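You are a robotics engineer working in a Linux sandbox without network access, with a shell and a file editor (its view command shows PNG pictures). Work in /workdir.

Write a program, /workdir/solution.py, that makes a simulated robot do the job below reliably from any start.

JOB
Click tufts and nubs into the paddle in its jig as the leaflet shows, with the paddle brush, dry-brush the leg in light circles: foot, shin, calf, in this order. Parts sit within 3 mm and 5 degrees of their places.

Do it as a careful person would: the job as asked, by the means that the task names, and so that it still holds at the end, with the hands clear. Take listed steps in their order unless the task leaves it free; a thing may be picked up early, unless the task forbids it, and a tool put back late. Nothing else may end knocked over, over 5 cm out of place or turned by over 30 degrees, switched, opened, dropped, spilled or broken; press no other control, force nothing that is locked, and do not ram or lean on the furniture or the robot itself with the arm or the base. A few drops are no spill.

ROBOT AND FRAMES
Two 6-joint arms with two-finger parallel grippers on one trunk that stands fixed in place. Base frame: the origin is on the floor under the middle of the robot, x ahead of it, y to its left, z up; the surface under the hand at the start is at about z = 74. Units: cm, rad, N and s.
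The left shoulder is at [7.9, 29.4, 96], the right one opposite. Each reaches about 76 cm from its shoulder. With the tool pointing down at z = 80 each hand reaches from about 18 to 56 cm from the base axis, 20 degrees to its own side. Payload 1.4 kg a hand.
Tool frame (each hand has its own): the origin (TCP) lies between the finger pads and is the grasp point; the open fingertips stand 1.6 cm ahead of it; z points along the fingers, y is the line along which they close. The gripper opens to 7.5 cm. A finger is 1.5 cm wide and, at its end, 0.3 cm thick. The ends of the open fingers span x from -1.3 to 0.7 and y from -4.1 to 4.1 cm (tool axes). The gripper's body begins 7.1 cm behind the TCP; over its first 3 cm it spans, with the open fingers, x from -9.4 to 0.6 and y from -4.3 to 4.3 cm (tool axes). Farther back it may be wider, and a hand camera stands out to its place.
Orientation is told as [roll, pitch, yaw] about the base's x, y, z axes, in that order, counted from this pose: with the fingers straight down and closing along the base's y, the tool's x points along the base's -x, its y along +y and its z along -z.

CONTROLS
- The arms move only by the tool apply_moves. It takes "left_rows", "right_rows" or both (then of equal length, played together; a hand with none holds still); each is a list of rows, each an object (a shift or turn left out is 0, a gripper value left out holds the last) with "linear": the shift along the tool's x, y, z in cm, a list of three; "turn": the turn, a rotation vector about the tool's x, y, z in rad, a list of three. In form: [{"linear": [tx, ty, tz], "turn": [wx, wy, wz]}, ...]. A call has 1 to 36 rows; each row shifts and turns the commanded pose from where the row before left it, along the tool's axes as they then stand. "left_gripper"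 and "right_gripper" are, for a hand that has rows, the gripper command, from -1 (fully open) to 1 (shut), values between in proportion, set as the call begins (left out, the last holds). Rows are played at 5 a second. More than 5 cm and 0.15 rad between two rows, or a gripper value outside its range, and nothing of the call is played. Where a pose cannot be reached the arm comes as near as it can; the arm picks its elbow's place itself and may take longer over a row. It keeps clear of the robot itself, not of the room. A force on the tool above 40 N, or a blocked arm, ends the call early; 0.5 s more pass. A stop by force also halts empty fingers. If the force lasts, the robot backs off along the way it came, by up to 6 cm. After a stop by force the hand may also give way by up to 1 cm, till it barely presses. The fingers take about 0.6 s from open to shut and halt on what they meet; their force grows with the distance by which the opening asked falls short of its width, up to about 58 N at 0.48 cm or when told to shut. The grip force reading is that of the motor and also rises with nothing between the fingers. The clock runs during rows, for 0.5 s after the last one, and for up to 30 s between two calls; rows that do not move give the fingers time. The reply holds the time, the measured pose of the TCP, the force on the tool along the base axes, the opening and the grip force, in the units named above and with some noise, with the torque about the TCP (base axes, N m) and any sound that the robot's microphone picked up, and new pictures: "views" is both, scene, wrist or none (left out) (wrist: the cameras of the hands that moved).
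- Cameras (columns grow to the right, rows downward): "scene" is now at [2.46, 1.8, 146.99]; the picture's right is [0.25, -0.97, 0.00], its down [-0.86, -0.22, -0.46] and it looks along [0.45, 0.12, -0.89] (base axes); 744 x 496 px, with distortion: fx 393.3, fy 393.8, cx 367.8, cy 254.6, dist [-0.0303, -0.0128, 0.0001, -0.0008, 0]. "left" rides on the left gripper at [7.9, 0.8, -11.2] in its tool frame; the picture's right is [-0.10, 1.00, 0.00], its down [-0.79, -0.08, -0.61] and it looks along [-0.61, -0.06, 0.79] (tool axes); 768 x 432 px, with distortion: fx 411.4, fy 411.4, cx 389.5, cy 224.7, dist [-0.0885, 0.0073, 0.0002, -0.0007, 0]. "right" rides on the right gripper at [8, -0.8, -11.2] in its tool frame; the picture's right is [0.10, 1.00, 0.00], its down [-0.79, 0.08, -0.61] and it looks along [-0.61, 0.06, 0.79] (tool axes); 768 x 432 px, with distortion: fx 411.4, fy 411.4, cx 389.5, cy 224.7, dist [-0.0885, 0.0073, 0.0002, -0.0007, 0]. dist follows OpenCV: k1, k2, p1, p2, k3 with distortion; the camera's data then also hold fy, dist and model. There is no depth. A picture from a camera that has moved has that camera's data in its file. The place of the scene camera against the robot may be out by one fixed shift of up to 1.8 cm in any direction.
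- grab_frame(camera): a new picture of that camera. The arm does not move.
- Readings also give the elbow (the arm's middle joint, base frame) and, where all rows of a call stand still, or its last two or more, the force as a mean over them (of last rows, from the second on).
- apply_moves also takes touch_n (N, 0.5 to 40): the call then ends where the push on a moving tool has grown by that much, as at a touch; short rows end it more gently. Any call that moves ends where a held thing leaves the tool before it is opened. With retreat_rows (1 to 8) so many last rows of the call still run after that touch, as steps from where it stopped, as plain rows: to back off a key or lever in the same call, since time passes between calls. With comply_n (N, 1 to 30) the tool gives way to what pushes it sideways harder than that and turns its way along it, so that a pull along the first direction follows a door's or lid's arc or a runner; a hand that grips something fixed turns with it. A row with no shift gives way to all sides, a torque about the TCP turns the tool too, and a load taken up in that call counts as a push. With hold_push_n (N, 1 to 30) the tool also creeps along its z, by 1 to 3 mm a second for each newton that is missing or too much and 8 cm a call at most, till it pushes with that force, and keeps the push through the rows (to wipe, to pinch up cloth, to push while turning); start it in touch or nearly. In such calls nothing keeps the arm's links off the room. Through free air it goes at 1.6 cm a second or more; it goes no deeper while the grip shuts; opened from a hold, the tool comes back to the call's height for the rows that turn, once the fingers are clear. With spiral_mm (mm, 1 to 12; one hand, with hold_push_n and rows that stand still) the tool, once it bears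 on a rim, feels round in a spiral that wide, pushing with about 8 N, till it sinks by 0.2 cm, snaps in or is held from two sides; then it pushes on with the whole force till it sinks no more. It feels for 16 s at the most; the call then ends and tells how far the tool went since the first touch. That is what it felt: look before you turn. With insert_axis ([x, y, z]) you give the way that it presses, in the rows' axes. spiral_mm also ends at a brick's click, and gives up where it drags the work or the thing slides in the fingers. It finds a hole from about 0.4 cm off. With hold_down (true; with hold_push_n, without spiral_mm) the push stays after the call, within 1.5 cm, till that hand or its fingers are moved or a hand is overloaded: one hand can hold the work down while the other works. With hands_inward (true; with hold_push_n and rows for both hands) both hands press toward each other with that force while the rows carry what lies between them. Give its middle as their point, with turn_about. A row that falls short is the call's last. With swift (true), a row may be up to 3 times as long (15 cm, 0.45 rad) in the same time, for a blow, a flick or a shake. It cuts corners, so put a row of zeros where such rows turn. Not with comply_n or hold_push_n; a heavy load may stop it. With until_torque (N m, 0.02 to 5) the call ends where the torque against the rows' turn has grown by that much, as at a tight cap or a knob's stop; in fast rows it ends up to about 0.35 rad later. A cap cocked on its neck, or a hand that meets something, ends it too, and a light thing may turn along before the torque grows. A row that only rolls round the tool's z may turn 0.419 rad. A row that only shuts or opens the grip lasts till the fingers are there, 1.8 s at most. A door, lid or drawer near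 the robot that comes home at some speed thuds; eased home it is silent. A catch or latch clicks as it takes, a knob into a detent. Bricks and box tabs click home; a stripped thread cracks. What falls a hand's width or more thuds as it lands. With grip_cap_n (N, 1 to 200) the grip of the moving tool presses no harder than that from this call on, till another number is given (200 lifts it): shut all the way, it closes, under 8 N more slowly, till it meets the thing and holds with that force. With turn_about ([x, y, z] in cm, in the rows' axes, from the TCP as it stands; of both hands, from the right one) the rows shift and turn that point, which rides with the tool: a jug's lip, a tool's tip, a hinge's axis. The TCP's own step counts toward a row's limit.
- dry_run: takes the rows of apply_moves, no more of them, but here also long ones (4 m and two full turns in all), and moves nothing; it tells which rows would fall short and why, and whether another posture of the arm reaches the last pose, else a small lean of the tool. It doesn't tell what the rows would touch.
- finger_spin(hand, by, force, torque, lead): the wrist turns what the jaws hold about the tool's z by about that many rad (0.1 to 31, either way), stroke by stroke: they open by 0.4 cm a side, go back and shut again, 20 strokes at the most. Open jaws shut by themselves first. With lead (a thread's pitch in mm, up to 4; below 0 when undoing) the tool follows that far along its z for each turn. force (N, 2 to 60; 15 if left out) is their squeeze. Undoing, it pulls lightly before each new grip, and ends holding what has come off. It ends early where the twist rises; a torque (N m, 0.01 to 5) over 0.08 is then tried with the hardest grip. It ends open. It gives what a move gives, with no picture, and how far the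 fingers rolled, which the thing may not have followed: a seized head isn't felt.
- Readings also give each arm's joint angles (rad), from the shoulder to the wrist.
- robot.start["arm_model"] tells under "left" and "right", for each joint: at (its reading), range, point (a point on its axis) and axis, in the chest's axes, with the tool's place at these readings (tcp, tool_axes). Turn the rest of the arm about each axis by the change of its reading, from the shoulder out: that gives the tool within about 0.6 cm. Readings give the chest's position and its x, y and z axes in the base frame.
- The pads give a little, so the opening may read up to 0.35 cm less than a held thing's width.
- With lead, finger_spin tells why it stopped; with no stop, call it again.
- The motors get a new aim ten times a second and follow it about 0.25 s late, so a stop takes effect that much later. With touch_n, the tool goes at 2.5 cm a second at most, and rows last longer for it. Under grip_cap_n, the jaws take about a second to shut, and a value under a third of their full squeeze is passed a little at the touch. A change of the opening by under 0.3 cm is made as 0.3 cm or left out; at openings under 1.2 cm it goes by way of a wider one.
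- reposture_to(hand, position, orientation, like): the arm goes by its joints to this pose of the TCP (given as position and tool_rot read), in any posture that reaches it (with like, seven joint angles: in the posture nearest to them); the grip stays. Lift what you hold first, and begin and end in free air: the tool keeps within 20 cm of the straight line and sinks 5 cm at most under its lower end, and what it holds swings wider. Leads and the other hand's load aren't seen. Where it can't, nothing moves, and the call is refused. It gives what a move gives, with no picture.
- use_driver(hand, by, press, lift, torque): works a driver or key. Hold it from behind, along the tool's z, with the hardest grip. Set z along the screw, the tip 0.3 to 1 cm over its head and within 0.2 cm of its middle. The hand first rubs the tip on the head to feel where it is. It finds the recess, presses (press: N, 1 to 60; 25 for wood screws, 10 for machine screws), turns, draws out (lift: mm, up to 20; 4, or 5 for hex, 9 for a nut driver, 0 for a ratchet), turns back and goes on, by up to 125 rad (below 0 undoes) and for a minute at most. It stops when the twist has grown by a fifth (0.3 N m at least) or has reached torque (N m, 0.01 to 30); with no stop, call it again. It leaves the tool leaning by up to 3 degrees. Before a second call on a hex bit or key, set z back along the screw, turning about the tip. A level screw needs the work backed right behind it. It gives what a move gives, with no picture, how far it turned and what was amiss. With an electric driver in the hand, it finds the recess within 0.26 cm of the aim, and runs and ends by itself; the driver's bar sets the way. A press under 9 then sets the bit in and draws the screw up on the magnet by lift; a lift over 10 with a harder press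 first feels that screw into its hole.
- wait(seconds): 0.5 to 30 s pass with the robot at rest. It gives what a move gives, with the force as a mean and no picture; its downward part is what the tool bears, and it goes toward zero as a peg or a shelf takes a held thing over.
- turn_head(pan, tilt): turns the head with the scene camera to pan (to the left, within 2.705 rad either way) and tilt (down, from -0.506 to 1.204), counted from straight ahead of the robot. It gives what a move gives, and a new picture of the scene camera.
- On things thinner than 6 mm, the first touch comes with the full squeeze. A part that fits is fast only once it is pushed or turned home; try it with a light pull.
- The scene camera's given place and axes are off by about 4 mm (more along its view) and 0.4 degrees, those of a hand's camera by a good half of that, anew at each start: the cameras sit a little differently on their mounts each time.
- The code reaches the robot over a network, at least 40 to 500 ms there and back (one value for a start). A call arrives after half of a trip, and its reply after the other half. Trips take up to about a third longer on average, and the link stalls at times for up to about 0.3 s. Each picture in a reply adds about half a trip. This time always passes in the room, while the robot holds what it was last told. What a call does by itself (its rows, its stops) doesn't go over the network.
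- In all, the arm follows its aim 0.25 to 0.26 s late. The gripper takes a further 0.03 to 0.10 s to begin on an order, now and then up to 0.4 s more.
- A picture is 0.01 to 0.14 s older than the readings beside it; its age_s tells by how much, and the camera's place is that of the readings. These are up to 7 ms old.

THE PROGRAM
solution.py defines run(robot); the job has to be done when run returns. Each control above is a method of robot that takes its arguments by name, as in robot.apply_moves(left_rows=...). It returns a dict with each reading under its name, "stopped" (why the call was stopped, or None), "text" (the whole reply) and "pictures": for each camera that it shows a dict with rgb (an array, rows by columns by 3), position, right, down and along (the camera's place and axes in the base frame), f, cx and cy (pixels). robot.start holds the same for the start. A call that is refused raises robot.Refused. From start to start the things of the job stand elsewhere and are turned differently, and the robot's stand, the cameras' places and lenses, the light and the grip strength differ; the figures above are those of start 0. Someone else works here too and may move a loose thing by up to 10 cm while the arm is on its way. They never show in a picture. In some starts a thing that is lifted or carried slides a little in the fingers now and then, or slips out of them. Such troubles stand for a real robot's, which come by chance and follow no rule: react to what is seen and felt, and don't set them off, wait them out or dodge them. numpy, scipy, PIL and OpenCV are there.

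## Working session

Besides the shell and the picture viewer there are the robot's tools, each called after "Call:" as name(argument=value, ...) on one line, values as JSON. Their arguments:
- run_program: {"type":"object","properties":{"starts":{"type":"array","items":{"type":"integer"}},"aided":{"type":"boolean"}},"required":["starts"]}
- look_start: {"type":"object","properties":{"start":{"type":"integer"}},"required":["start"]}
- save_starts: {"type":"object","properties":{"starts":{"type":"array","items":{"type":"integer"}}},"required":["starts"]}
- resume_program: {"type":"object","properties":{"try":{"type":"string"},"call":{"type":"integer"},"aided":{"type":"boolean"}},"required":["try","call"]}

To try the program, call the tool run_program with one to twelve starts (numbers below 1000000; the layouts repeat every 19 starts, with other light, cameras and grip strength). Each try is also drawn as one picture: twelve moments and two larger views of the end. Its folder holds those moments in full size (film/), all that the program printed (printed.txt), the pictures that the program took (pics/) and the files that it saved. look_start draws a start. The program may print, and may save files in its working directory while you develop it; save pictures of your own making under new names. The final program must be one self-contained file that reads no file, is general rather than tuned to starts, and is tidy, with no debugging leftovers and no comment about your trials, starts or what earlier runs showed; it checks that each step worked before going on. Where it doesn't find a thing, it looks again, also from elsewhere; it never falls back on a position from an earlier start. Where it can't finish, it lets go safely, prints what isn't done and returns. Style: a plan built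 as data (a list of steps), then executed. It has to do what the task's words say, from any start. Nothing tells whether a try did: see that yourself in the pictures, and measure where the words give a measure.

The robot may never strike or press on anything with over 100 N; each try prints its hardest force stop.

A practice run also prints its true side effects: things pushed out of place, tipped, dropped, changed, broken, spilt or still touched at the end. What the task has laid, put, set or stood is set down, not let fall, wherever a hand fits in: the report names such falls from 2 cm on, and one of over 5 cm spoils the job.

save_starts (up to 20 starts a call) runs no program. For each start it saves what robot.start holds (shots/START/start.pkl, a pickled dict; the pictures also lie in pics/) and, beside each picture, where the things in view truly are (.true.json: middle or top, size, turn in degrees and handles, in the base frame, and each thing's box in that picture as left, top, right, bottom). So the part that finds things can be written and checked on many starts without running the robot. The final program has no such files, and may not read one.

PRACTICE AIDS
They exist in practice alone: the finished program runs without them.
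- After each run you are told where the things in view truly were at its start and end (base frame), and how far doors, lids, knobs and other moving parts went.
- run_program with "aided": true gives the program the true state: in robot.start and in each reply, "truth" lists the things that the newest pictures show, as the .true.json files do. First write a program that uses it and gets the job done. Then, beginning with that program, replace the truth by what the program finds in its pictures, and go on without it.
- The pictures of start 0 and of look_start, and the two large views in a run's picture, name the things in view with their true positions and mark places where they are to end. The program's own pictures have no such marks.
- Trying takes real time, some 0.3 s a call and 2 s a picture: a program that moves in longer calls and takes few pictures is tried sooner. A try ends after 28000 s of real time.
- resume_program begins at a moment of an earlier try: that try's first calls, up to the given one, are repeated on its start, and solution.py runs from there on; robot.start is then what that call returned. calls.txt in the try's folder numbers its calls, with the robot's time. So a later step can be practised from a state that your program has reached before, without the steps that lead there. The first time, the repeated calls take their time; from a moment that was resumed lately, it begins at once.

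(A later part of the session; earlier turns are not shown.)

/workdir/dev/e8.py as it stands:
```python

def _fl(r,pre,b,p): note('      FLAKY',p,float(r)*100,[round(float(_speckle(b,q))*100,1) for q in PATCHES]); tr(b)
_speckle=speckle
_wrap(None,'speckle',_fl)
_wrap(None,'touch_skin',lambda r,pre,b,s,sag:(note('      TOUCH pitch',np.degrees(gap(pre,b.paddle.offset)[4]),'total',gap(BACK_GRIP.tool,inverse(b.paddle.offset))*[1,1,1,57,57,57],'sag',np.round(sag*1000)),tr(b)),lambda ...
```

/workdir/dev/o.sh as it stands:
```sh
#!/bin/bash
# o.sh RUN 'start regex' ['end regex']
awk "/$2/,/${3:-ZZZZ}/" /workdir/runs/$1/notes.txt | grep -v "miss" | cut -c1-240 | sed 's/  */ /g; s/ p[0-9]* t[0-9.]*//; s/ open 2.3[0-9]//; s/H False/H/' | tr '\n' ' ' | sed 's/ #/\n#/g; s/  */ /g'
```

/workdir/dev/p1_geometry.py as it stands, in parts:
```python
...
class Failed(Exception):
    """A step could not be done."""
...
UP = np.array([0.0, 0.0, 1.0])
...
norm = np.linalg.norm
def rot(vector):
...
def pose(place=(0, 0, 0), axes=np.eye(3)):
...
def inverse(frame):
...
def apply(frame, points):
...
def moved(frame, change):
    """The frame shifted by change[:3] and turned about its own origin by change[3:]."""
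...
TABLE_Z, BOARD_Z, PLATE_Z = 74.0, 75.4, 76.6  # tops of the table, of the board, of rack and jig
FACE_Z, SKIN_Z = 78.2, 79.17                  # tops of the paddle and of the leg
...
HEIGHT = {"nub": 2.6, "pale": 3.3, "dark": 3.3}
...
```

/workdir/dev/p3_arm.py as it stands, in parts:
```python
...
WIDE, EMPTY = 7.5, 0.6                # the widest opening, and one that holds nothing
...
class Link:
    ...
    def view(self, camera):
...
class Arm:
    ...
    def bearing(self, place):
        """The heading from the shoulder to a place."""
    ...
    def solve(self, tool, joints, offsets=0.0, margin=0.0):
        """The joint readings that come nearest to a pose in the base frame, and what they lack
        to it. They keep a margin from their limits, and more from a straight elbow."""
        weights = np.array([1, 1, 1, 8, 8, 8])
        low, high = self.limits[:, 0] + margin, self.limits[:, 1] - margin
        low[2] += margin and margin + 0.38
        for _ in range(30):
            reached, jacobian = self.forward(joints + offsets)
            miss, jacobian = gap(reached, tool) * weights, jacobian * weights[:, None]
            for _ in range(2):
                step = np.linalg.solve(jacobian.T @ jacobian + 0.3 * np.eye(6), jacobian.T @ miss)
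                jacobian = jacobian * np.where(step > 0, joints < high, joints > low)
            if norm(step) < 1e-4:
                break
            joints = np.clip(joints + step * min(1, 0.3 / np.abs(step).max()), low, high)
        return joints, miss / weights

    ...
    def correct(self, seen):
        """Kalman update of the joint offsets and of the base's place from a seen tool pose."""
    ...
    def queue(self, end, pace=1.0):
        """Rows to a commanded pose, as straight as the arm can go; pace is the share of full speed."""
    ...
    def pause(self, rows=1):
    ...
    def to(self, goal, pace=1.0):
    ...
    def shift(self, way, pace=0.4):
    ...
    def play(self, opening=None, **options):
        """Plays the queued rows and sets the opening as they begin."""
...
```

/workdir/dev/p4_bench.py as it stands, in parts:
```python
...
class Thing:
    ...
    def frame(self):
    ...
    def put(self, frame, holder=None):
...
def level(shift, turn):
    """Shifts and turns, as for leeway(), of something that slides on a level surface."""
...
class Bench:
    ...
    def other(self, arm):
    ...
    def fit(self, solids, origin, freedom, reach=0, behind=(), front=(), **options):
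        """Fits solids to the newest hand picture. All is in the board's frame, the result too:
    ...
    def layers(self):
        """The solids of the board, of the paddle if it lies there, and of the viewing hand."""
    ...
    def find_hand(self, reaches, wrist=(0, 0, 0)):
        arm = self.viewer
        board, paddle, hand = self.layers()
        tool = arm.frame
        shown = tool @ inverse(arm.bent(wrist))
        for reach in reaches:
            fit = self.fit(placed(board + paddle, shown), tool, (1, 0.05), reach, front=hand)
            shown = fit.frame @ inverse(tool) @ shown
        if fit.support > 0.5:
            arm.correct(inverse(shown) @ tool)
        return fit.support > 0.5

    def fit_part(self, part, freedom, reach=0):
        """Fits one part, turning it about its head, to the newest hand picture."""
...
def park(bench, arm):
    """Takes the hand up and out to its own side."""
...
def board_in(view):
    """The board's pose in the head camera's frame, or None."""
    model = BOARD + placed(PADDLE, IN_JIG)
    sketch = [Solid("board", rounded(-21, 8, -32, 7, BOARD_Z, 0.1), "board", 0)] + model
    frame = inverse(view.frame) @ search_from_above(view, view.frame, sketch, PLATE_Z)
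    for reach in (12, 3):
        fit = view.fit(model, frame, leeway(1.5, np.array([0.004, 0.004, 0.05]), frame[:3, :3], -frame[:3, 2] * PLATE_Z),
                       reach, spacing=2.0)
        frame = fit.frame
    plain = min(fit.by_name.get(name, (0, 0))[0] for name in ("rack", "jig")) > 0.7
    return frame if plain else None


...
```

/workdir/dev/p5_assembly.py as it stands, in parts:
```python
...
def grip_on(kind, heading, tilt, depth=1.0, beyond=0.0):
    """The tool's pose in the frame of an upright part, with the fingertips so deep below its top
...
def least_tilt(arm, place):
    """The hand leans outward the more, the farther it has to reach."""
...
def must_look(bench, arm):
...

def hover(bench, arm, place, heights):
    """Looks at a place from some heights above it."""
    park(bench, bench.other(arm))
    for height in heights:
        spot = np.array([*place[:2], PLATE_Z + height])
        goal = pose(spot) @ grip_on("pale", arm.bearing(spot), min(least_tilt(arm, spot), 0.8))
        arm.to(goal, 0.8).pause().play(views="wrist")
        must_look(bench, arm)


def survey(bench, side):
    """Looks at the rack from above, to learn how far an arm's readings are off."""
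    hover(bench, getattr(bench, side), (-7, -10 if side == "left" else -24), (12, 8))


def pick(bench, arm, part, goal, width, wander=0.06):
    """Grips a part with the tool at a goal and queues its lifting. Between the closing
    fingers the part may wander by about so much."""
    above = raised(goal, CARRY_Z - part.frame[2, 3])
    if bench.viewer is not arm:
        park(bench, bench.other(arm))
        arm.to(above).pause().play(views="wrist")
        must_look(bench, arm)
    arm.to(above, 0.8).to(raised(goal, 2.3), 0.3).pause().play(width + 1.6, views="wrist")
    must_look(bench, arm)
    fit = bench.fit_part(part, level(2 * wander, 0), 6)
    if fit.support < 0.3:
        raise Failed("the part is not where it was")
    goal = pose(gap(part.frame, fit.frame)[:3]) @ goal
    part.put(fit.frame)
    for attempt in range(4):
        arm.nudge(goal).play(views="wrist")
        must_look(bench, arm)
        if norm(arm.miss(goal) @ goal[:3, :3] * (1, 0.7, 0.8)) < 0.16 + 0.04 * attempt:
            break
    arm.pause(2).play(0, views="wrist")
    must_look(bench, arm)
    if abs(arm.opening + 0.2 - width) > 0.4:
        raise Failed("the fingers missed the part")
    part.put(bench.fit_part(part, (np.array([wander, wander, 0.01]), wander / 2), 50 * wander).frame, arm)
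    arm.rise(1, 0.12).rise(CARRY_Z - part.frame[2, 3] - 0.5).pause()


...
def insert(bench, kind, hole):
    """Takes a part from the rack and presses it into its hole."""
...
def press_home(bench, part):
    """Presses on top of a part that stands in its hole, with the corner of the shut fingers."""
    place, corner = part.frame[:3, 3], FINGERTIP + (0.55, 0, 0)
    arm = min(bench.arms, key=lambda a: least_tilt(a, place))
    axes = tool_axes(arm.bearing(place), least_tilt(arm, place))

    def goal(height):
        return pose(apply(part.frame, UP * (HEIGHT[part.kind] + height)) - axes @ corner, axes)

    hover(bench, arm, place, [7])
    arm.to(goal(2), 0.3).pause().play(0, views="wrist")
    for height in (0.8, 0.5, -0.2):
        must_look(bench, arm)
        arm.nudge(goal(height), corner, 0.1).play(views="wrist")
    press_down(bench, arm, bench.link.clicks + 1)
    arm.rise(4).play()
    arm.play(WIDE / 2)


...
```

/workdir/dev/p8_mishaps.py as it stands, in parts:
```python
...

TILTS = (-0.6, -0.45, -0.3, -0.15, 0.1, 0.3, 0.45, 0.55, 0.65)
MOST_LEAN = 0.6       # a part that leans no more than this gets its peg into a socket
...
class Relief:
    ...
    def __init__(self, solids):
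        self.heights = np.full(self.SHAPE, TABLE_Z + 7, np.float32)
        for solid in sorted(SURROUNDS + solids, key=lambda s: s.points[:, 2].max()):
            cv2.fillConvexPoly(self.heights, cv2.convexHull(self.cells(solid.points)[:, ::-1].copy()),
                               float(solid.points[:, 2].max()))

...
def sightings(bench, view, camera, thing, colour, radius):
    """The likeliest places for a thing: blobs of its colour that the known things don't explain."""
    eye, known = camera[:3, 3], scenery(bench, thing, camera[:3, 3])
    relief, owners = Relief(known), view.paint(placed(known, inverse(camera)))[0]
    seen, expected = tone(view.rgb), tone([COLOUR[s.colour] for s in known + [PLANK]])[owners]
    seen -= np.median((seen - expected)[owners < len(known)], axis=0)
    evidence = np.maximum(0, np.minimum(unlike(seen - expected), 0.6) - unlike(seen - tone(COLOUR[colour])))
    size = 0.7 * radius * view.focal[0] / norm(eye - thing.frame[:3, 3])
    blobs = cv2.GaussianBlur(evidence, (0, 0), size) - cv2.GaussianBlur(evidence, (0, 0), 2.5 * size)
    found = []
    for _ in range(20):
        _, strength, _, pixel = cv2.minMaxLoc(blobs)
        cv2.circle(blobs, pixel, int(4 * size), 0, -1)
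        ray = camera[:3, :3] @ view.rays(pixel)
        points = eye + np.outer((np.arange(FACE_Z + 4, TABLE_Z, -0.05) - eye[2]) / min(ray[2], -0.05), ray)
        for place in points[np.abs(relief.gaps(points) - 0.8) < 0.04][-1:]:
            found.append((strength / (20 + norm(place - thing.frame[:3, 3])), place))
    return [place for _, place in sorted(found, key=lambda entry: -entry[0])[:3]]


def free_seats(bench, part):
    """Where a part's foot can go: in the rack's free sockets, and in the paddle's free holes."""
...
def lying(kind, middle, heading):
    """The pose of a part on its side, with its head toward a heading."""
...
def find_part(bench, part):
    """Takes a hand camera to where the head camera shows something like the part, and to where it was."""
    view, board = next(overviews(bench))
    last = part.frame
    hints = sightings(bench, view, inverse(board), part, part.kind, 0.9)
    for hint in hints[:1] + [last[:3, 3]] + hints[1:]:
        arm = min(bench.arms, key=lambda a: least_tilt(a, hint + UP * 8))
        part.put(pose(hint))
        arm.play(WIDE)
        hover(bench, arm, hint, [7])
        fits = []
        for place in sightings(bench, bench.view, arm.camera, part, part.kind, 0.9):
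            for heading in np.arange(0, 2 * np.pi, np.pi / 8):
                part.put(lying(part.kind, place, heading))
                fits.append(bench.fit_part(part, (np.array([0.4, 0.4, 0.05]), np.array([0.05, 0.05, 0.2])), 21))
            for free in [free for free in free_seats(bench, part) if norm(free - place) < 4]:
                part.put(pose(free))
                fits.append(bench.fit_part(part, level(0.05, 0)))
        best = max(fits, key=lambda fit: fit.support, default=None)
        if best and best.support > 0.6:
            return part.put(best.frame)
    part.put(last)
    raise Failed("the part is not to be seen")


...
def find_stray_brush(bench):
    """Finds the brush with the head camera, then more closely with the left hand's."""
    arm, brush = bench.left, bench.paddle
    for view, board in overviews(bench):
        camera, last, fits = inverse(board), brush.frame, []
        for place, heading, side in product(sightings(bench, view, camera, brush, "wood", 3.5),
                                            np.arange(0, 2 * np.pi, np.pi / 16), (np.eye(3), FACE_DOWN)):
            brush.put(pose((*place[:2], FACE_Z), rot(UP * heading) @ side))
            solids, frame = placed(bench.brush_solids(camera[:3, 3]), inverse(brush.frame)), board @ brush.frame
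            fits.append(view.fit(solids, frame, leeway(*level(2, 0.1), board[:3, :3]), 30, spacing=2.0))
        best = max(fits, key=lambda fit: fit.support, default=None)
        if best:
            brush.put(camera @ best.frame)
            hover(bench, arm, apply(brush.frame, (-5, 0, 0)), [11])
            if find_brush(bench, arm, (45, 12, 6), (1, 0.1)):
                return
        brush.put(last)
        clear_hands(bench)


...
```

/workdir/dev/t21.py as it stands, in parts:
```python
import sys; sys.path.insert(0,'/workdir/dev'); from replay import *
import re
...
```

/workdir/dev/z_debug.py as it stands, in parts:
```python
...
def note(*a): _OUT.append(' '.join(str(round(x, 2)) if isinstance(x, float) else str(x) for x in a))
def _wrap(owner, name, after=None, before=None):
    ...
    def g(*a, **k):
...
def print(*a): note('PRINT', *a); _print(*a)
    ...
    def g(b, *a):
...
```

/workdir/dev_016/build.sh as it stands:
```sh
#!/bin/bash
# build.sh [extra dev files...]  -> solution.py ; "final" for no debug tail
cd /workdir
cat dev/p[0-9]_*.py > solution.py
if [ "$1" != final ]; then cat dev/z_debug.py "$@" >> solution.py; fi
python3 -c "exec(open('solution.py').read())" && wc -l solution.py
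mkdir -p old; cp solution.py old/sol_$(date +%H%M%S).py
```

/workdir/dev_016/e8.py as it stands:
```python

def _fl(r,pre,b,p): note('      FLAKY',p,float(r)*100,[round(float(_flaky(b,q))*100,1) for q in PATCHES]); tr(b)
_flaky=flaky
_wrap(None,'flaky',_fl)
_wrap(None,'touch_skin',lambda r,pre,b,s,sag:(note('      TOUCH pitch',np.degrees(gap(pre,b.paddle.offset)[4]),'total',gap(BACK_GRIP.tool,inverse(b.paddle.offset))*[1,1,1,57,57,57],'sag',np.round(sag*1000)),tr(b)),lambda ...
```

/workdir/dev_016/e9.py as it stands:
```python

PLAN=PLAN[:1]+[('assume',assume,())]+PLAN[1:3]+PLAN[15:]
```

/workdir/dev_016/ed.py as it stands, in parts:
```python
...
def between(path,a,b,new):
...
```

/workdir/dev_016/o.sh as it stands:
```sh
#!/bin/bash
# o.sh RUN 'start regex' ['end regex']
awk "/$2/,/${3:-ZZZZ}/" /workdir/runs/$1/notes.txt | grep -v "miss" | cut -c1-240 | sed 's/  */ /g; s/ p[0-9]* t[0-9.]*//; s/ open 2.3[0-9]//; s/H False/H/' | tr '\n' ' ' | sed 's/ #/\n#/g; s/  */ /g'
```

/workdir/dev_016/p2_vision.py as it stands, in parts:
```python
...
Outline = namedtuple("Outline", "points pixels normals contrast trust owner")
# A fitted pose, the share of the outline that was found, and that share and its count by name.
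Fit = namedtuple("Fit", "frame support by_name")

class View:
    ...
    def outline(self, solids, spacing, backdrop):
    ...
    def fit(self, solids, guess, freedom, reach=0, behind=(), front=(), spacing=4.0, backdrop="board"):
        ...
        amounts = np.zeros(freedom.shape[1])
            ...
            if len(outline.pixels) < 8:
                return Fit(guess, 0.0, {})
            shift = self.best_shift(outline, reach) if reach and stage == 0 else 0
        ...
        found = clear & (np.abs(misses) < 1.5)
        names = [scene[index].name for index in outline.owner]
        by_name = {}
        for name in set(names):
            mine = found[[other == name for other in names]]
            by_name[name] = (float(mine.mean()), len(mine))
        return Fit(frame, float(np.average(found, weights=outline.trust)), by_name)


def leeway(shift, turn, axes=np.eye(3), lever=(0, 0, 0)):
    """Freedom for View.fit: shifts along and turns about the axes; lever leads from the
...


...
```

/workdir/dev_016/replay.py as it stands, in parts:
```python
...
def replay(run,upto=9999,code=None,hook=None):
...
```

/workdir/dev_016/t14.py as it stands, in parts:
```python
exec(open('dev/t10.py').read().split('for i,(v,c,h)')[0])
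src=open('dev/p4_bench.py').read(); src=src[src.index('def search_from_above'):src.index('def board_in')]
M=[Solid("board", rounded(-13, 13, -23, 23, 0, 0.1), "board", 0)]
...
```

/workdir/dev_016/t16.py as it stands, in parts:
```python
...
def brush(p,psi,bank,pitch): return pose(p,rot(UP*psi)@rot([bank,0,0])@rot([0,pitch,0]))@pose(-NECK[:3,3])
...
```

```bash
cd /workdir; sed -i 's/0.45, 0.55, 0.65)$/0.45, 0.55, 0.65, 0.75)/' dev/p8_mishaps.py; cat > dev/e10.py <<'E'

# experiment: let each part fall once; skip the first press of the second part
_lp = lower_peg; _dropped = set()
def lower_peg(b, p, home, rim):
    if rim == FACE_Z and len(b.filled) not in _dropped:
        _dropped.add(len(b.filled)); a = p.holder; g = np.random.default_rng(int(b.link.reply['clock'] * 10))
        a.play(); w = np.r_[g.normal(size=2), 0]; a.shift(w / norm(w) * 2).play()
        a.shift(w / norm(w) * 2, 0.15).play(4); a.pause(2).play(0); raise Failed('test drop')
    return _lp(b, p, home, rim)
_pd = press_down; _skipped = []
def press_down(b, a, c):
    if c == 2 and not _skipped: _skipped.append(1); return
    return _pd(b, a, c)
def _truth(r, pre, b, p):
    m = apply(inverse(b.viewer.base) @ p.frame, UP * HEIGHT[p.kind] / 2)
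    T = [t for t in b.link.reply.get('truth', []) if 'tuft' in t['name'] or 'nub' in t['name']]
    if T: t = min(T, key=lambda t: norm(t['centre'] - m)); note('      TRUE', t['name'], t['centre'] - m, t.get('tilt'))
_wrap(None, 'find_part', _truth)
PLAN = PLAN[:4] + [PLAN[7], PLAN[4], PLAN[8]] + PLAN[-1:]
E
sed -i 's/^PLAN=.*/PLAN=PLAN[:1]+[("assume",assume,())]+PLAN[1:4]+PLAN[17:]/' dev/e9.py; dev/build.sh dev/r0.py dev/e8.py dev/e10.py
```

```text
1689 solution.py
```

Call:
run_program(starts=[0,1,2,8], aided=true)

```text
start 0: the program ran to its end; ended at 128 s after 57 calls; force stops 0; side effects: none; picture: runs/017_start0/film.png
truly, at the start (base frame, cm): massage nub middle [32.0, -7.2, 77.2], turned -90.0 degrees; massage nub middle [39.5, -12.7, 77.2], turned -90.0 degrees; massage nub middle [47.0, 3.8, 77.2], turned -90.0 degrees; pale bristle tuft middle [32.0, 3.8, 77.5], turned -90.0 degrees; dark bristle tuft middle [39.5, -1.7, 77.5], turned -90.0 degrees; pale bristle tuft middle [47.0, -12.7, 77.5], turned -90.0 degrees; dark bristle tuft middle [32.0, -12.7, 77.5], turned -90.0 degrees; pale bristle tuft middle [39.5, -7.2, 77.5], turned -90.0 degrees; dark bristle tuft middle [47.0, -7.2, 77.5], turned -90.0 degrees; pale bristle tuft middle [47.0, -1.7, 77.5], turned -90.0 degrees; dark bristle tuft middle [32.0, -1.7, 77.5], turned -90.0 degrees; pale bristle tuft middle [39.5, 3.8, 77.5], turned -90.0 degrees; paddle brush middle [39.3, 15.3, 77.4], turned -90.0 degrees; practice leg middle [39.5, 44.3, 77.3], turned -90.0 degrees; brush work board middle [39.5, 23.8, 75.7], turned -90.0 degrees; purple face cloth middle [30.3, -36.5, 76.8], its own corners [[32.5, -25.3, 74.3], [36.1, -37.0, 74.5], [26.8, -48.0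, 74.3], [36.6, -34.8, 78.6]], 21% lying open
truly, at the end (base frame, cm): massage nub middle [32.0, -7.2, 77.2], turned -90.0 degrees; massage nub middle [39.5, -12.7, 77.2], turned -90.0 degrees; massage nub middle [47.0, 3.8, 77.2], turned -90.0 degrees; pale bristle tuft middle [33.0, 5.1, 78.2], turned -91.0 degrees; dark bristle tuft middle [39.5, -1.7, 77.5], turned -90.0 degrees; pale bristle tuft middle [47.0, -12.7, 77.5], turned -90.0 degrees; dark bristle tuft middle [32.0, -12.7, 77.5], turned -90.0 degrees; pale bristle tuft middle [39.5, -7.2, 77.5], turned -90.0 degrees; dark bristle tuft middle [47.0, -7.2, 77.5], turned -90.0 degrees; pale bristle tuft middle [47.0, -1.7, 77.5], turned -90.0 degrees; dark bristle tuft middle [32.0, -1.7, 77.5], turned -90.0 degrees; pale bristle tuft middle [39.5, 3.8, 77.5], turned -90.0 degrees; paddle brush middle [39.3, 15.3, 77.4], turned -90.0 degrees; practice leg middle [39.5, 44.3, 77.3], turned -90.0 degrees; purple face cloth middle [30.3, -36.5, 76.8], its own corners [[32.5, -25.3, 74.3], [36.1, -37.0, 74.5], [26.8, -48.0, 74.3], [36.6, -34.8, 78.6]], 21% lying open; rose soap pack middle [27.5, -59.5, 75.4], turned -87.0 degrees
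Mishap while trying to click a pale part into the tip hole: test drop.
Mishap while trying to click a pale part into the tip hole: the part is not where it was.
Mishap while trying to click a pale part into the tip hole: the part is not to be seen.
Mishap while trying to click a pale part into the tip hole: the part is not where it was.
Not done: click a pale part into the tip hole; click a nub part into the middle far hole; click a dark part into the first right hole; take the hands away.

start 1: the program ran to its end; ended at 106 s after 50 calls; force stops 0; side effects: none; picture: runs/017_start1/film.png
truly, at the start (base frame, cm): massage nub middle [42.0, -2.2, 77.2], turned -90.0 degrees; massage nub middle [49.5, -7.7, 77.2], turned -90.0 degrees; massage nub middle [57.0, 8.8, 77.2], turned -90.0 degrees; pale bristle tuft middle [42.0, 8.8, 77.5], turned -90.0 degrees; dark bristle tuft middle [49.5, 3.3, 77.5], turned -90.0 degrees; pale bristle tuft middle [57.0, -7.7, 77.5], turned -90.0 degrees; dark bristle tuft middle [42.0, -7.7, 77.5], turned -90.0 degrees; pale bristle tuft middle [49.5, -2.2, 77.5], turned -90.0 degrees; dark bristle tuft middle [57.0, -2.2, 77.5], turned -90.0 degrees; pale bristle tuft middle [57.0, 3.3, 77.5], turned -90.0 degrees; dark bristle tuft middle [42.0, 3.3, 77.5], turned -90.0 degrees; pale bristle tuft middle [49.5, 8.8, 77.5], turned -90.0 degrees; paddle brush middle [49.3, 20.3, 77.4], turned -90.0 degrees; practice leg middle [49.5, 49.3, 77.3], turned -90.0 degrees; brush work board middle [49.5, 28.8, 75.7], turned -90.0 degrees; purple face cloth middle [40.2, -31.6, 76.8], its own corners [[42.5, -20.3, 74.3], [46.1, -32.0, 74.5], [36.8, -43.0, 74.3], [46.6, -29.8, 78.6]], 21% lying open
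truly, at the end (base frame, cm): massage nub middle [42.0, -2.2, 77.2], turned -90.0 degrees; massage nub middle [49.5, -7.7, 77.2], turned -90.0 degrees; massage nub middle [57.0, 8.8, 77.2], turned -90.0 degrees; pale bristle tuft middle [42.0, 8.8, 77.5], turned -90.0 degrees; dark bristle tuft middle [49.5, 3.3, 77.5], turned -90.0 degrees; pale bristle tuft middle [57.0, -7.7, 77.5], turned -90.0 degrees; dark bristle tuft middle [42.0, -7.7, 77.5], turned -90.0 degrees; pale bristle tuft middle [49.5, -2.2, 77.5], turned -90.0 degrees; dark bristle tuft middle [57.0, -2.2, 77.5], turned -90.0 degrees; pale bristle tuft middle [58.9, 2.2, 78.2], turned -90.0 degrees; dark bristle tuft middle [42.0, 3.3, 77.5], turned -90.0 degrees; pale bristle tuft middle [49.5, 8.8, 77.5], turned -90.0 degrees; paddle brush middle [49.3, 20.3, 77.4], turned -90.0 degrees; practice leg middle [49.5, 49.3, 77.3], turned -90.0 degrees; rose soap pack middle [37.5, -54.5, 75.4], turned -87.0 degrees; purple face cloth middle [40.2, -31.6, 76.8], its own corners [[42.5, -20.3, 74.3], [46.1, -32.0, 74.5], [36.8, -43.0, 74.3], [46.6, -29.8, 78.6]], 21% lying open
Mishap while trying to click a pale part into the tip hole: test drop.
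Mishap while trying to click a pale part into the tip hole: the hand camera doesn't find the board.
Mishap while trying to click a pale part into the tip hole: the hand camera doesn't find the board.
Mishap while trying to click a pale part into the tip hole: the hand camera doesn't find the board.
Not done: click a pale part into the tip hole; click a nub part into the middle far hole; click a dark part into the first right hole; take the hands away.

start 2: the program ran to its end; ended at 109 s after 60 calls; force stops 0; side effects: none; picture: runs/017_start2/film.png
truly, at the start (base frame, cm): massage nub middle [42.0, -17.2, 77.2], turned -90.0 degrees; massage nub middle [49.5, -22.7, 77.2], turned -90.0 degrees; massage nub middle [57.0, -6.2, 77.2], turned -90.0 degrees; pale bristle tuft middle [42.0, -6.2, 77.5], turned -90.0 degrees; dark bristle tuft middle [49.5, -11.7, 77.5], turned -90.0 degrees; pale bristle tuft middle [57.0, -22.7, 77.5], turned -90.0 degrees; dark bristle tuft middle [42.0, -22.7, 77.5], turned -90.0 degrees; pale bristle tuft middle [49.5, -17.2, 77.5], turned -90.0 degrees; dark bristle tuft middle [57.0, -17.2, 77.5], turned -90.0 degrees; pale bristle tuft middle [57.0, -11.7, 77.5], turned -90.0 degrees; dark bristle tuft middle [42.0, -11.7, 77.5], turned -90.0 degrees; pale bristle tuft middle [49.5, -6.2, 77.5], turned -90.0 degrees; paddle brush middle [49.3, 5.3, 77.4], turned -90.0 degrees; practice leg middle [49.5, 34.3, 77.3], turned -90.0 degrees; purple face cloth middle [40.3, -46.5, 76.8], its own corners [[42.5, -35.3, 74.3], [46.1, -47.0, 74.5], [36.8, -57.9, 74.3], [46.6, -44.8, 78.6]], 21% lying open; brush work board middle [49.5, 13.8, 75.7], turned -90.0 degrees
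truly, at the end (base frame, cm): massage nub middle [42.0, -17.2, 77.2], turned -90.0 degrees; massage nub middle [49.5, -22.7, 77.2], turned -90.0 degrees; massage nub middle [57.0, -6.2, 77.2], turned -90.0 degrees; pale bristle tuft middle [42.0, -6.2, 77.5], turned -90.0 degrees; dark bristle tuft middle [49.5, -11.7, 77.5], turned -90.0 degrees; pale bristle tuft middle [57.0, -22.7, 77.5], turned -90.0 degrees; dark bristle tuft middle [42.0, -22.7, 77.5], turned -90.0 degrees; pale bristle tuft middle [49.5, -17.2, 77.5], turned -90.0 degrees; dark bristle tuft middle [57.0, -17.2, 77.5], turned -90.0 degrees; pale bristle tuft middle [57.0, -11.7, 77.5], turned -90.0 degrees; dark bristle tuft middle [42.0, -11.7, 77.5], turned -90.0 degrees; pale bristle tuft middle [49.7, -4.0, 78.2], turned -89.0 degrees; paddle brush middle [49.3, 5.3, 77.4], turned -90.0 degrees; practice leg middle [49.5, 34.3, 77.3], turned -90.0 degrees; purple face cloth middle [40.3, -46.5, 76.8], its own corners [[42.5, -35.3, 74.3], [46.1, -47.0, 74.5], [36.8, -57.9, 74.3], [46.6, -44.8, 78.6]], 21% lying open; rose soap pack middle [37.5, -69.5, 75.4], turned -87.0 degrees
Mishap while trying to click a pale part into the tip hole: test drop.
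Mishap while trying to click a pale part into the tip hole: the part is not to be seen.
Mishap while trying to click a pale part into the tip hole: the part is not to be seen.
Mishap while trying to click a pale part into the tip hole: no hand gets at the part.
Not done: click a pale part into the tip hole; click a nub part into the middle far hole; click a dark part into the first right hole; take the hands away.

start 8: the program ran to its end; ended at 99 s after 55 calls; force stops 0; side effects: none; picture: runs/017_start8/film.png
truly, at the start (base frame, cm): massage nub middle [37.0, 2.8, 77.2], turned -90.0 degrees; massage nub middle [44.5, -2.7, 77.2], turned -90.0 degrees; massage nub middle [52.0, 13.8, 77.2], turned -90.0 degrees; pale bristle tuft middle [37.0, 13.8, 77.5], turned -90.0 degrees; dark bristle tuft middle [44.5, 8.3, 77.5], turned -90.0 degrees; pale bristle tuft middle [52.0, -2.7, 77.5], turned -90.0 degrees; dark bristle tuft middle [37.0, -2.7, 77.5], turned -90.0 degrees; pale bristle tuft middle [44.5, 2.8, 77.5], turned -90.0 degrees; dark bristle tuft middle [52.0, 2.8, 77.5], turned -90.0 degrees; pale bristle tuft middle [52.0, 8.3, 77.5], turned -90.0 degrees; dark bristle tuft middle [37.0, 8.3, 77.5], turned -90.0 degrees; pale bristle tuft middle [44.5, 13.8, 77.5], turned -90.0 degrees; paddle brush middle [44.3, 25.3, 77.4], turned -90.0 degrees; practice leg middle [44.5, 54.3, 77.3], turned -90.0 degrees; rose soap pack middle [32.5, -49.5, 75.4], turned -87.0 degrees; brush work board middle [44.5, 33.8, 75.7], turned -90.0 degrees
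truly, at the end (base frame, cm): massage nub middle [37.0, 2.8, 77.2], turned -90.0 degrees; massage nub middle [44.5, -2.7, 77.2], turned -90.0 degrees; massage nub middle [52.0, 13.8, 77.2], turned -90.0 degrees; pale bristle tuft middle [38.1, 12.0, 78.2], turned -91.0 degrees; dark bristle tuft middle [44.5, 8.3, 77.5], turned -90.0 degrees; pale bristle tuft middle [52.0, -2.7, 77.5], turned -90.0 degrees; dark bristle tuft middle [37.0, -2.7, 77.5], turned -90.0 degrees; pale bristle tuft middle [44.5, 2.8, 77.5], turned -90.0 degrees; dark bristle tuft middle [52.0, 2.8, 77.5], turned -90.0 degrees; pale bristle tuft middle [52.0, 8.3, 77.5], turned -90.0 degrees; dark bristle tuft middle [37.0, 8.3, 77.5], turned -90.0 degrees; pale bristle tuft middle [44.5, 13.8, 77.5], turned -90.0 degrees; paddle brush middle [44.3, 25.3, 77.4], turned -90.0 degrees; practice leg middle [44.5, 54.3, 77.3], turned -90.0 degrees; rose soap pack middle [32.5, -49.5, 75.4], turned -87.0 degrees; foot cream pot middle [32.0, -60.8, 75.9], turned -80.0 degrees
Mishap while trying to click a pale part into the tip hole: test drop.
Mishap while trying to click a pale part into the tip hole: no hand gets at the part.
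Mishap while trying to click a pale part into the tip hole: the hand camera doesn't find the board.
Mishap while trying to click a pale part into the tip hole: the hand camera doesn't find the board.
Not done: click a pale part into the tip hole; click a nub part into the middle far hole; click a dark part into the first right hole; take the hands away.
```

```bash
cd /workdir; dev/o.sh 017_start1 'test drop' | cut -c1-260 | head -24; echo; dev/o.sh 017_start8 'test drop' | cut -c1-260 | head -22;
```

```text
PRINT Mishap while trying to click a pale part into the tip hole: test drop. RECOVER 
#17 L6 open 0.00 F[1.2, -0.5, -1.9] 
#18 L14 open 0.00 F[-0.9, -1.2, -1.2] 
#19 R1 open 7.50 F[-0.6, -0.3, -0.4] 
#20 turn_head == click a pale part into the tip hole FIND_PART 
#21 turn_head SIGHT [4.86 -18.19 76.20] [-8.88 23.40 79.95] [-9.45 26.53 79.95] 
#22 L1 open 7.48 F[2.9, 0.2, 1.4] 
#23 L17 open 7.48 F[-1.4, 0.9, 0.7] fix [-0.13 -0.18 -0.14] [-0.46 0.22 -0.04] tip [5.04 -18.38 86.17] sup 0.59 SIGHT [10.48 -15.80 81.80] 
#24 L1 open 7.48 F[-4.8, 1.6, -0.1] 
#25 L2 open 7.48 F[-6.9, 4.0, -0.6] LOOK FAILED 0.27 
#26 L2 open 7.48 F[-5.9, 2.6, -1.1] LOOK FAILED 0.14 PRINT Mishap while trying to click a pale part into the tip hole: the hand camera doesn't find the board. RECOVER 
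#27 L1 open 7.48 F[-4.8, 3.3, -1.1] 
#28 L15 open 7.48 F[-2.1, -2.2, -1.3] 
#29 R1 open 7.50 F[0.4, 0.5, -0.7] 
#30 turn_head == click a pale part into the tip hole FIND_PART 
#31 turn_head SIGHT [4.85 -18.19 76.20] [-8.88 23.40 79.95] [-9.44 26.53 79.95] 
#32 L1 open 7.48 F[-1.8, -0.8, -0.5] 
#33 L17 open 7.48 F[-7.1, 3.2, -0.1] fix [-0.02 -0.09 0.02] [0.24 -0.50 0.18] tip [5.03 -18.15 86.41] sup 0.6 SIGHT 
#34 L1 open 7.48 F[-6.7, 3.6, -0.7] 
#35 L2 open 7.48 F[-6.6, 3.9, -0.9] LOOK FAILED 0.27 
#36 L2 open 7.48 F[-7.4, 4.2, -1.8] LOOK FAILED 0.12 PRINT Mishap while trying to click a pale part into the tip hole: the hand camera doesn't find the board. RECOVER 
#37 L1 open 7.48 F[-7.9, 3.8, -1.7] 
#38 L15 open 7.48 F[-1.9, -1.7, -1.2] 
#39 R1 open 7.50 F[-0.1, 0.0, 0.0] 

PRINT Mishap while trying to click a pale part into the tip hole: test drop. RECOVER 
#17 L6 open 0.00 F[0.8, 0.4, -1.2] 
#18 L10 open 0.00 F[-2.0, -1.8, -2.0] 
#19 R1 open 7.50 F[-0.1, 0.5, 1.1] 
#20 turn_head == click a pale part into the tip hole FIND_PART 
#21 turn_head SIGHT [-11.90 -13.14 77.30] [-8.97 24.61 79.95] [-7.70 36.97 79.95] 
#22 L1 open 7.50 F[-2.8, -2.2, -1.8] 
#23 L12 open 7.50 F[-4.1, 1.7, -0.2] fix [-0.01 -0.01 -0.05] [-0.11 0.15 -0.15] tip [-12.14 -13.09 85.96] sup 0.86 SIGHT [-11.85 -14.30 77.30] [-9.75 -49.12 81.80] [-10.60 -55.55 81.80] 
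#24 L1 open 7.50 F[-3.0, 0.7, -0.4] 
#25 L2 open 7.50 F[-4.6, 1.9, -0.9] fix [0.04 0.04 -0.01] [0.11 0.06 0.14] tip [-12.38 -15.34 86.04] sup 0.8 SIGHT [-11.83 -14.07 77.30] [-10.33 -52.66 81.80] [-8.66 -73.43 81.80] 
#26 L1 open 7.50 F[-3.2, 2.0, -0.6] 
#27 L12 open 7.50 F[-4.5, -3.3, 0.2] LOOK FAILED 0.43 
#28 L2 open 7.50 F[0.3, 0.0, -2.7] fix [0.42 -0.40 0.87] [0.61 0.97 0.27] tip [-8.29 24.35 88.55] sup 0.58 SIGHT [-8.32 26.21 79.95] [-6.66 38.61 79.95] [-7.99 23.81 79.95] 
#29 L1 open 7.50 F[0.2, 0.7, -1.4] 
#30 L5 open 7.50 F[-5.1, -4.8, -0.8] fix [0.59 -0.38 -0.43] [1.59 4.15 0.10] tip [-6.82 36.82 85.55] sup 0.55 SIGHT [-6.43 37.44 79.95] [-3.25 25.81 77.20] [-7.01 40.11 79.95] FOUND [-3.47 25.60 77.21] [0.16 0.99 0.01] TRUE pale bristle tuft [-2.54 -36.06 -0.0
#31 L1 open 7.50 F[-4.2, -4.0, -0.5] 
#32 L6 open 7.50 F[-2.9, -1.7, -1.5] 
#33 L7 open 7.50 F[0.5, 1.4, 0.8] 
#34 R1 open 7.50 F[-0.1, 0.1, -0.2] 
#35 turn_head == click a pale part into the tip hole FIND_PART 
#36 turn_head SIGHT [-8.91 23.59 79.95] [-9.27 26.30 79.95] [-8.11 38.11 79.95] 
#37 L1 open 7.50 F[-1.4, -0.6, -1.9] 
```

```bash
cd /workdir; python3 dev/replay.py 2 0.8 full 017_start1:23,25 017_start8:23,30
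```

```text
Mishap while trying to click a pale part into the tip hole: test drop.
Mishap while trying to click a pale part into the tip hole: test drop.
Mishap while trying to click a pale part into the tip hole: no hand gets at the part.
```

View /workdir/v/a.png

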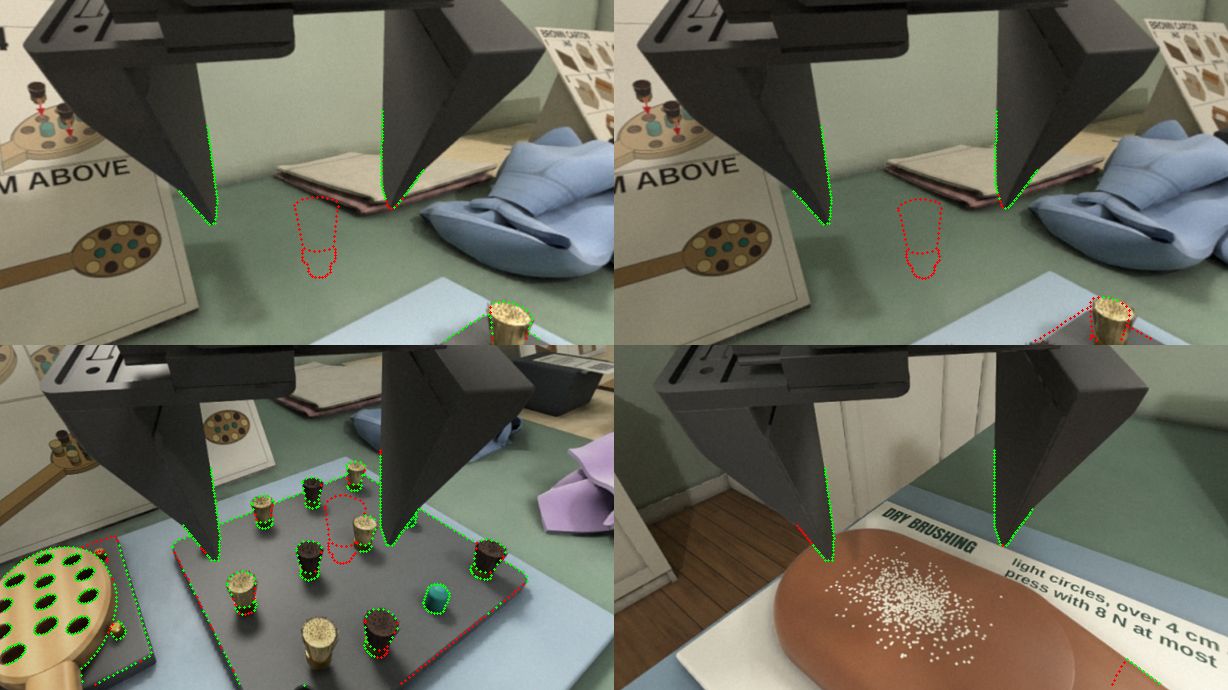

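```bash
cd /workdir; cat > dev/t23.py <<'E'
import sys; sys.path.insert(0,'/workdir/dev'); from replay import *
for run in sys.argv[1:]:
    N=[]
    def hook(i,G):
        b=G['_B'] and G['_B'][0]
        if b and b.view is not None and (not N or N[-1][2] is not b.view) and b.leg is None:
            bo,pa,ha=b.layers(); o=b.view.outline(G['placed'](bo+pa+G['masking'](ha),G['inverse'](b.viewer.camera)),4,'board'); N.append((round(float(o.trust.sum())),i,b.view))
    replay(run,175,hook=hook); print(run,sorted(n[:2] for n in N)[:10])
E
(python3 dev/t23.py 016_start105 > v/o1.txt &  python3 dev/t23.py 016_start111 > v/o2.txt; wait); cat v/o1.txt v/o2.txt | cut -c1-200
```

```text
016_start105 [(128, 72), (144, 76), (152, 73), (167, 116), (176, 85), (177, 75), (177, 122), (178, 74), (194, 117), (196, 62)]
Could not click a pale part into the second left hole: the part slipped out.
Not done: click a pale part into the second left hole; click a pale part into the fourth right hole; click a pale part into the fourth left hole; find the leg; take the brush; turn the bristles down; 
016_start111 [(131, 88), (134, 70), (140, 71), (154, 87), (161, 86), (163, 128), (167, 84), (171, 75), (175, 85), (176, 125)]
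```

```bash
cd /workdir; python3 - <<'E'
import sys; sys.path.insert(0,'dev'); from ed import *
sub('p2_vision.py','''# A fitted pose, the share of the outline that was found, and that share and its count by name.
Fit = namedtuple("Fit", "frame support by_name")''','''# A fitted pose, the share of the outline that was found, that share by name, the count of samples.
Fit = namedtuple("Fit", "frame support by_name samples")''')
sub('p2_vision.py','Fit(guess, 0.0, {})','Fit(guess, 0.0, {}, 0)')
between('p2_vision.py','''        names = [scene[index]''','''def leeway''','''        names = [scene[index].name for index in outline.owner]
        by_name = {name: found[[other == name for other in names]].mean() for name in set(names)}
        return Fit(frame, float(np.average(found, weights=outline.trust)), by_name, len(found))


''')
sub('p4_bench.py','fit.by_name.get(name, (0, 0))[0]','fit.by_name.get(name, 0)')
sub('p4_bench.py','''        if fit.support > 0.5:
            arm.correct(inverse(shown) @ tool)
        return fit.support > 0.5
''','''        found = fit.support > 0.5 and fit.samples > 90
        if found:
            arm.correct(inverse(shown) @ tool)
        return found
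''')
between('p5_assembly.py','def hover(','def pick(','''def hover(bench, arm, place, heights):
    """Looks at a place from some heights. The camera looks ahead, so the hand stays short of it."""
    park(bench, bench.other(arm))
    heading = arm.bearing(place)
    for height in heights:
        spot = (*place[:2], PLATE_Z) + rot(UP * heading) @ (-height, 0, height)
        goal = pose(spot) @ grip_on("pale", heading, min(least_tilt(arm, spot), 0.8))
        arm.to(goal, 0.8).pause().play(WIDE, views="wrist")
        must_look(bench, arm)


def survey(bench, side):
    """Looks at the rack from above, to learn how far an arm's readings are off."""
    hover(bench, getattr(bench, side), (0, -15 if side == "left" else -20), (11, 8))


''')
sub('p5_assembly.py','''    hover(bench, arm, place, [7])
    arm.to(goal(2), 0.3)''','''    hover(bench, arm, place, [6])
    arm.to(goal(2), 0.4)''')
sub('p8_mishaps.py','TABLE_Z + 7','TABLE_Z + 9')
sub('p8_mishaps.py','''    for _ in range(20):
        _, strength''','''    for _ in range(30):
        _, strength''')
sub('p8_mishaps.py','''key=lambda entry: -entry[0])[:3]]''','''key=lambda entry: -entry[0])]''')
between('p8_mishaps.py','''    hints = sightings(''','''        best = max(fits, key=lambda fit: fit.support, default=None)
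        if best and''','''    hints = [hint for hint in sightings(bench, view, inverse(board), part, part.kind, 0.9)
             if apply(inverse(bench.leg), hint)[1] < -20]
    for hint in hints[:1] + [last[:3, 3]] + hints[1:3]:
        arm = min(bench.arms, key=lambda a: norm(hint - apply(a.base, a.pivots[0])))
        part.put(pose())
        hover(bench, arm, np.clip(hint[:2], (-15, -28), (1, 0)), [5])
        part.put(pose(hint))
        fits = []
        for place in sightings(bench, bench.view, arm.camera, part, part.kind, 0.9)[:2]:
            guesses = [lying(part.kind, place, heading) for heading in np.arange(0, 2 * np.pi, np.pi / 8)]
            for guess in guesses + [pose(place - 0.8 * UP)]:
                part.put(guess)
                fits.append(bench.fit_part(part, (np.array([0.4, 0.4, 0.05]), np.array([0.04, 0.04, 0.2])), 27))
            for free in [free for free in free_seats(bench, part) if norm(free - place) < 4]:
                part.put(pose(free))
                fits.append(bench.fit_part(part, level(0.05, 0)))
''')
sub('p8_mishaps.py','sightings(bench, view, camera, brush, "wood", 3.5),','sightings(bench, view, camera, brush, "wood", 3.5)[:3],')
sub('p8_mishaps.py','hover(bench, arm, apply(brush.frame, (-5, 0, 0)), [11])','hover(bench, arm, apply(brush.frame, (-3, 0, 0)), [10])')
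sub('e10.py',"a.shift(w / norm(w) * 2).play()","a.queue(moved(a.command, np.r_[w / norm(w) * 2, g.normal(size=2) * 0.2, 0])).play()")
E
dev/build.sh dev/r0.py dev/e8.py dev/e10.py; cat > dev/t24.py <<'E'
# run the new find_part fits on an old picture
import sys; sys.path.insert(0,'/workdir/dev'); from replay import *
G,b=replay('017_start8',23); globals().update({k:v for k,v in G.items() if k[0]!='_' and k!='print'})
p=[p for p in b.parts if p.astray][0]; place=np.array([-11.85,-14.3,77.3]); out=[]
for g in [lying(p.kind,place,h) for h in np.arange(0,6.28,np.pi/8)]+[pose(place-.8*UP)]:
    p.put(g); f=b.fit_part(p,(np.array([0.4, 0.4, 0.05]), np.array([0.04, 0.04, 0.2])), 27); out.append(f.support)
print(np.array(out),f.frame[:3,3],f.frame[:3,2])
E
python3 dev/t24.py
```

```text
1690 solution.py
Mishap while trying to click a pale part into the tip hole: test drop.
[0.32 0.36 0.23 0.30 0.30 0.27 0.30 0.29 0.36 0.30 0.33 0.26 0.34 0.35 0.37 0.40 0.87] [-13.13 -13.36 76.48] [0.01 -0.01 1.00]
```

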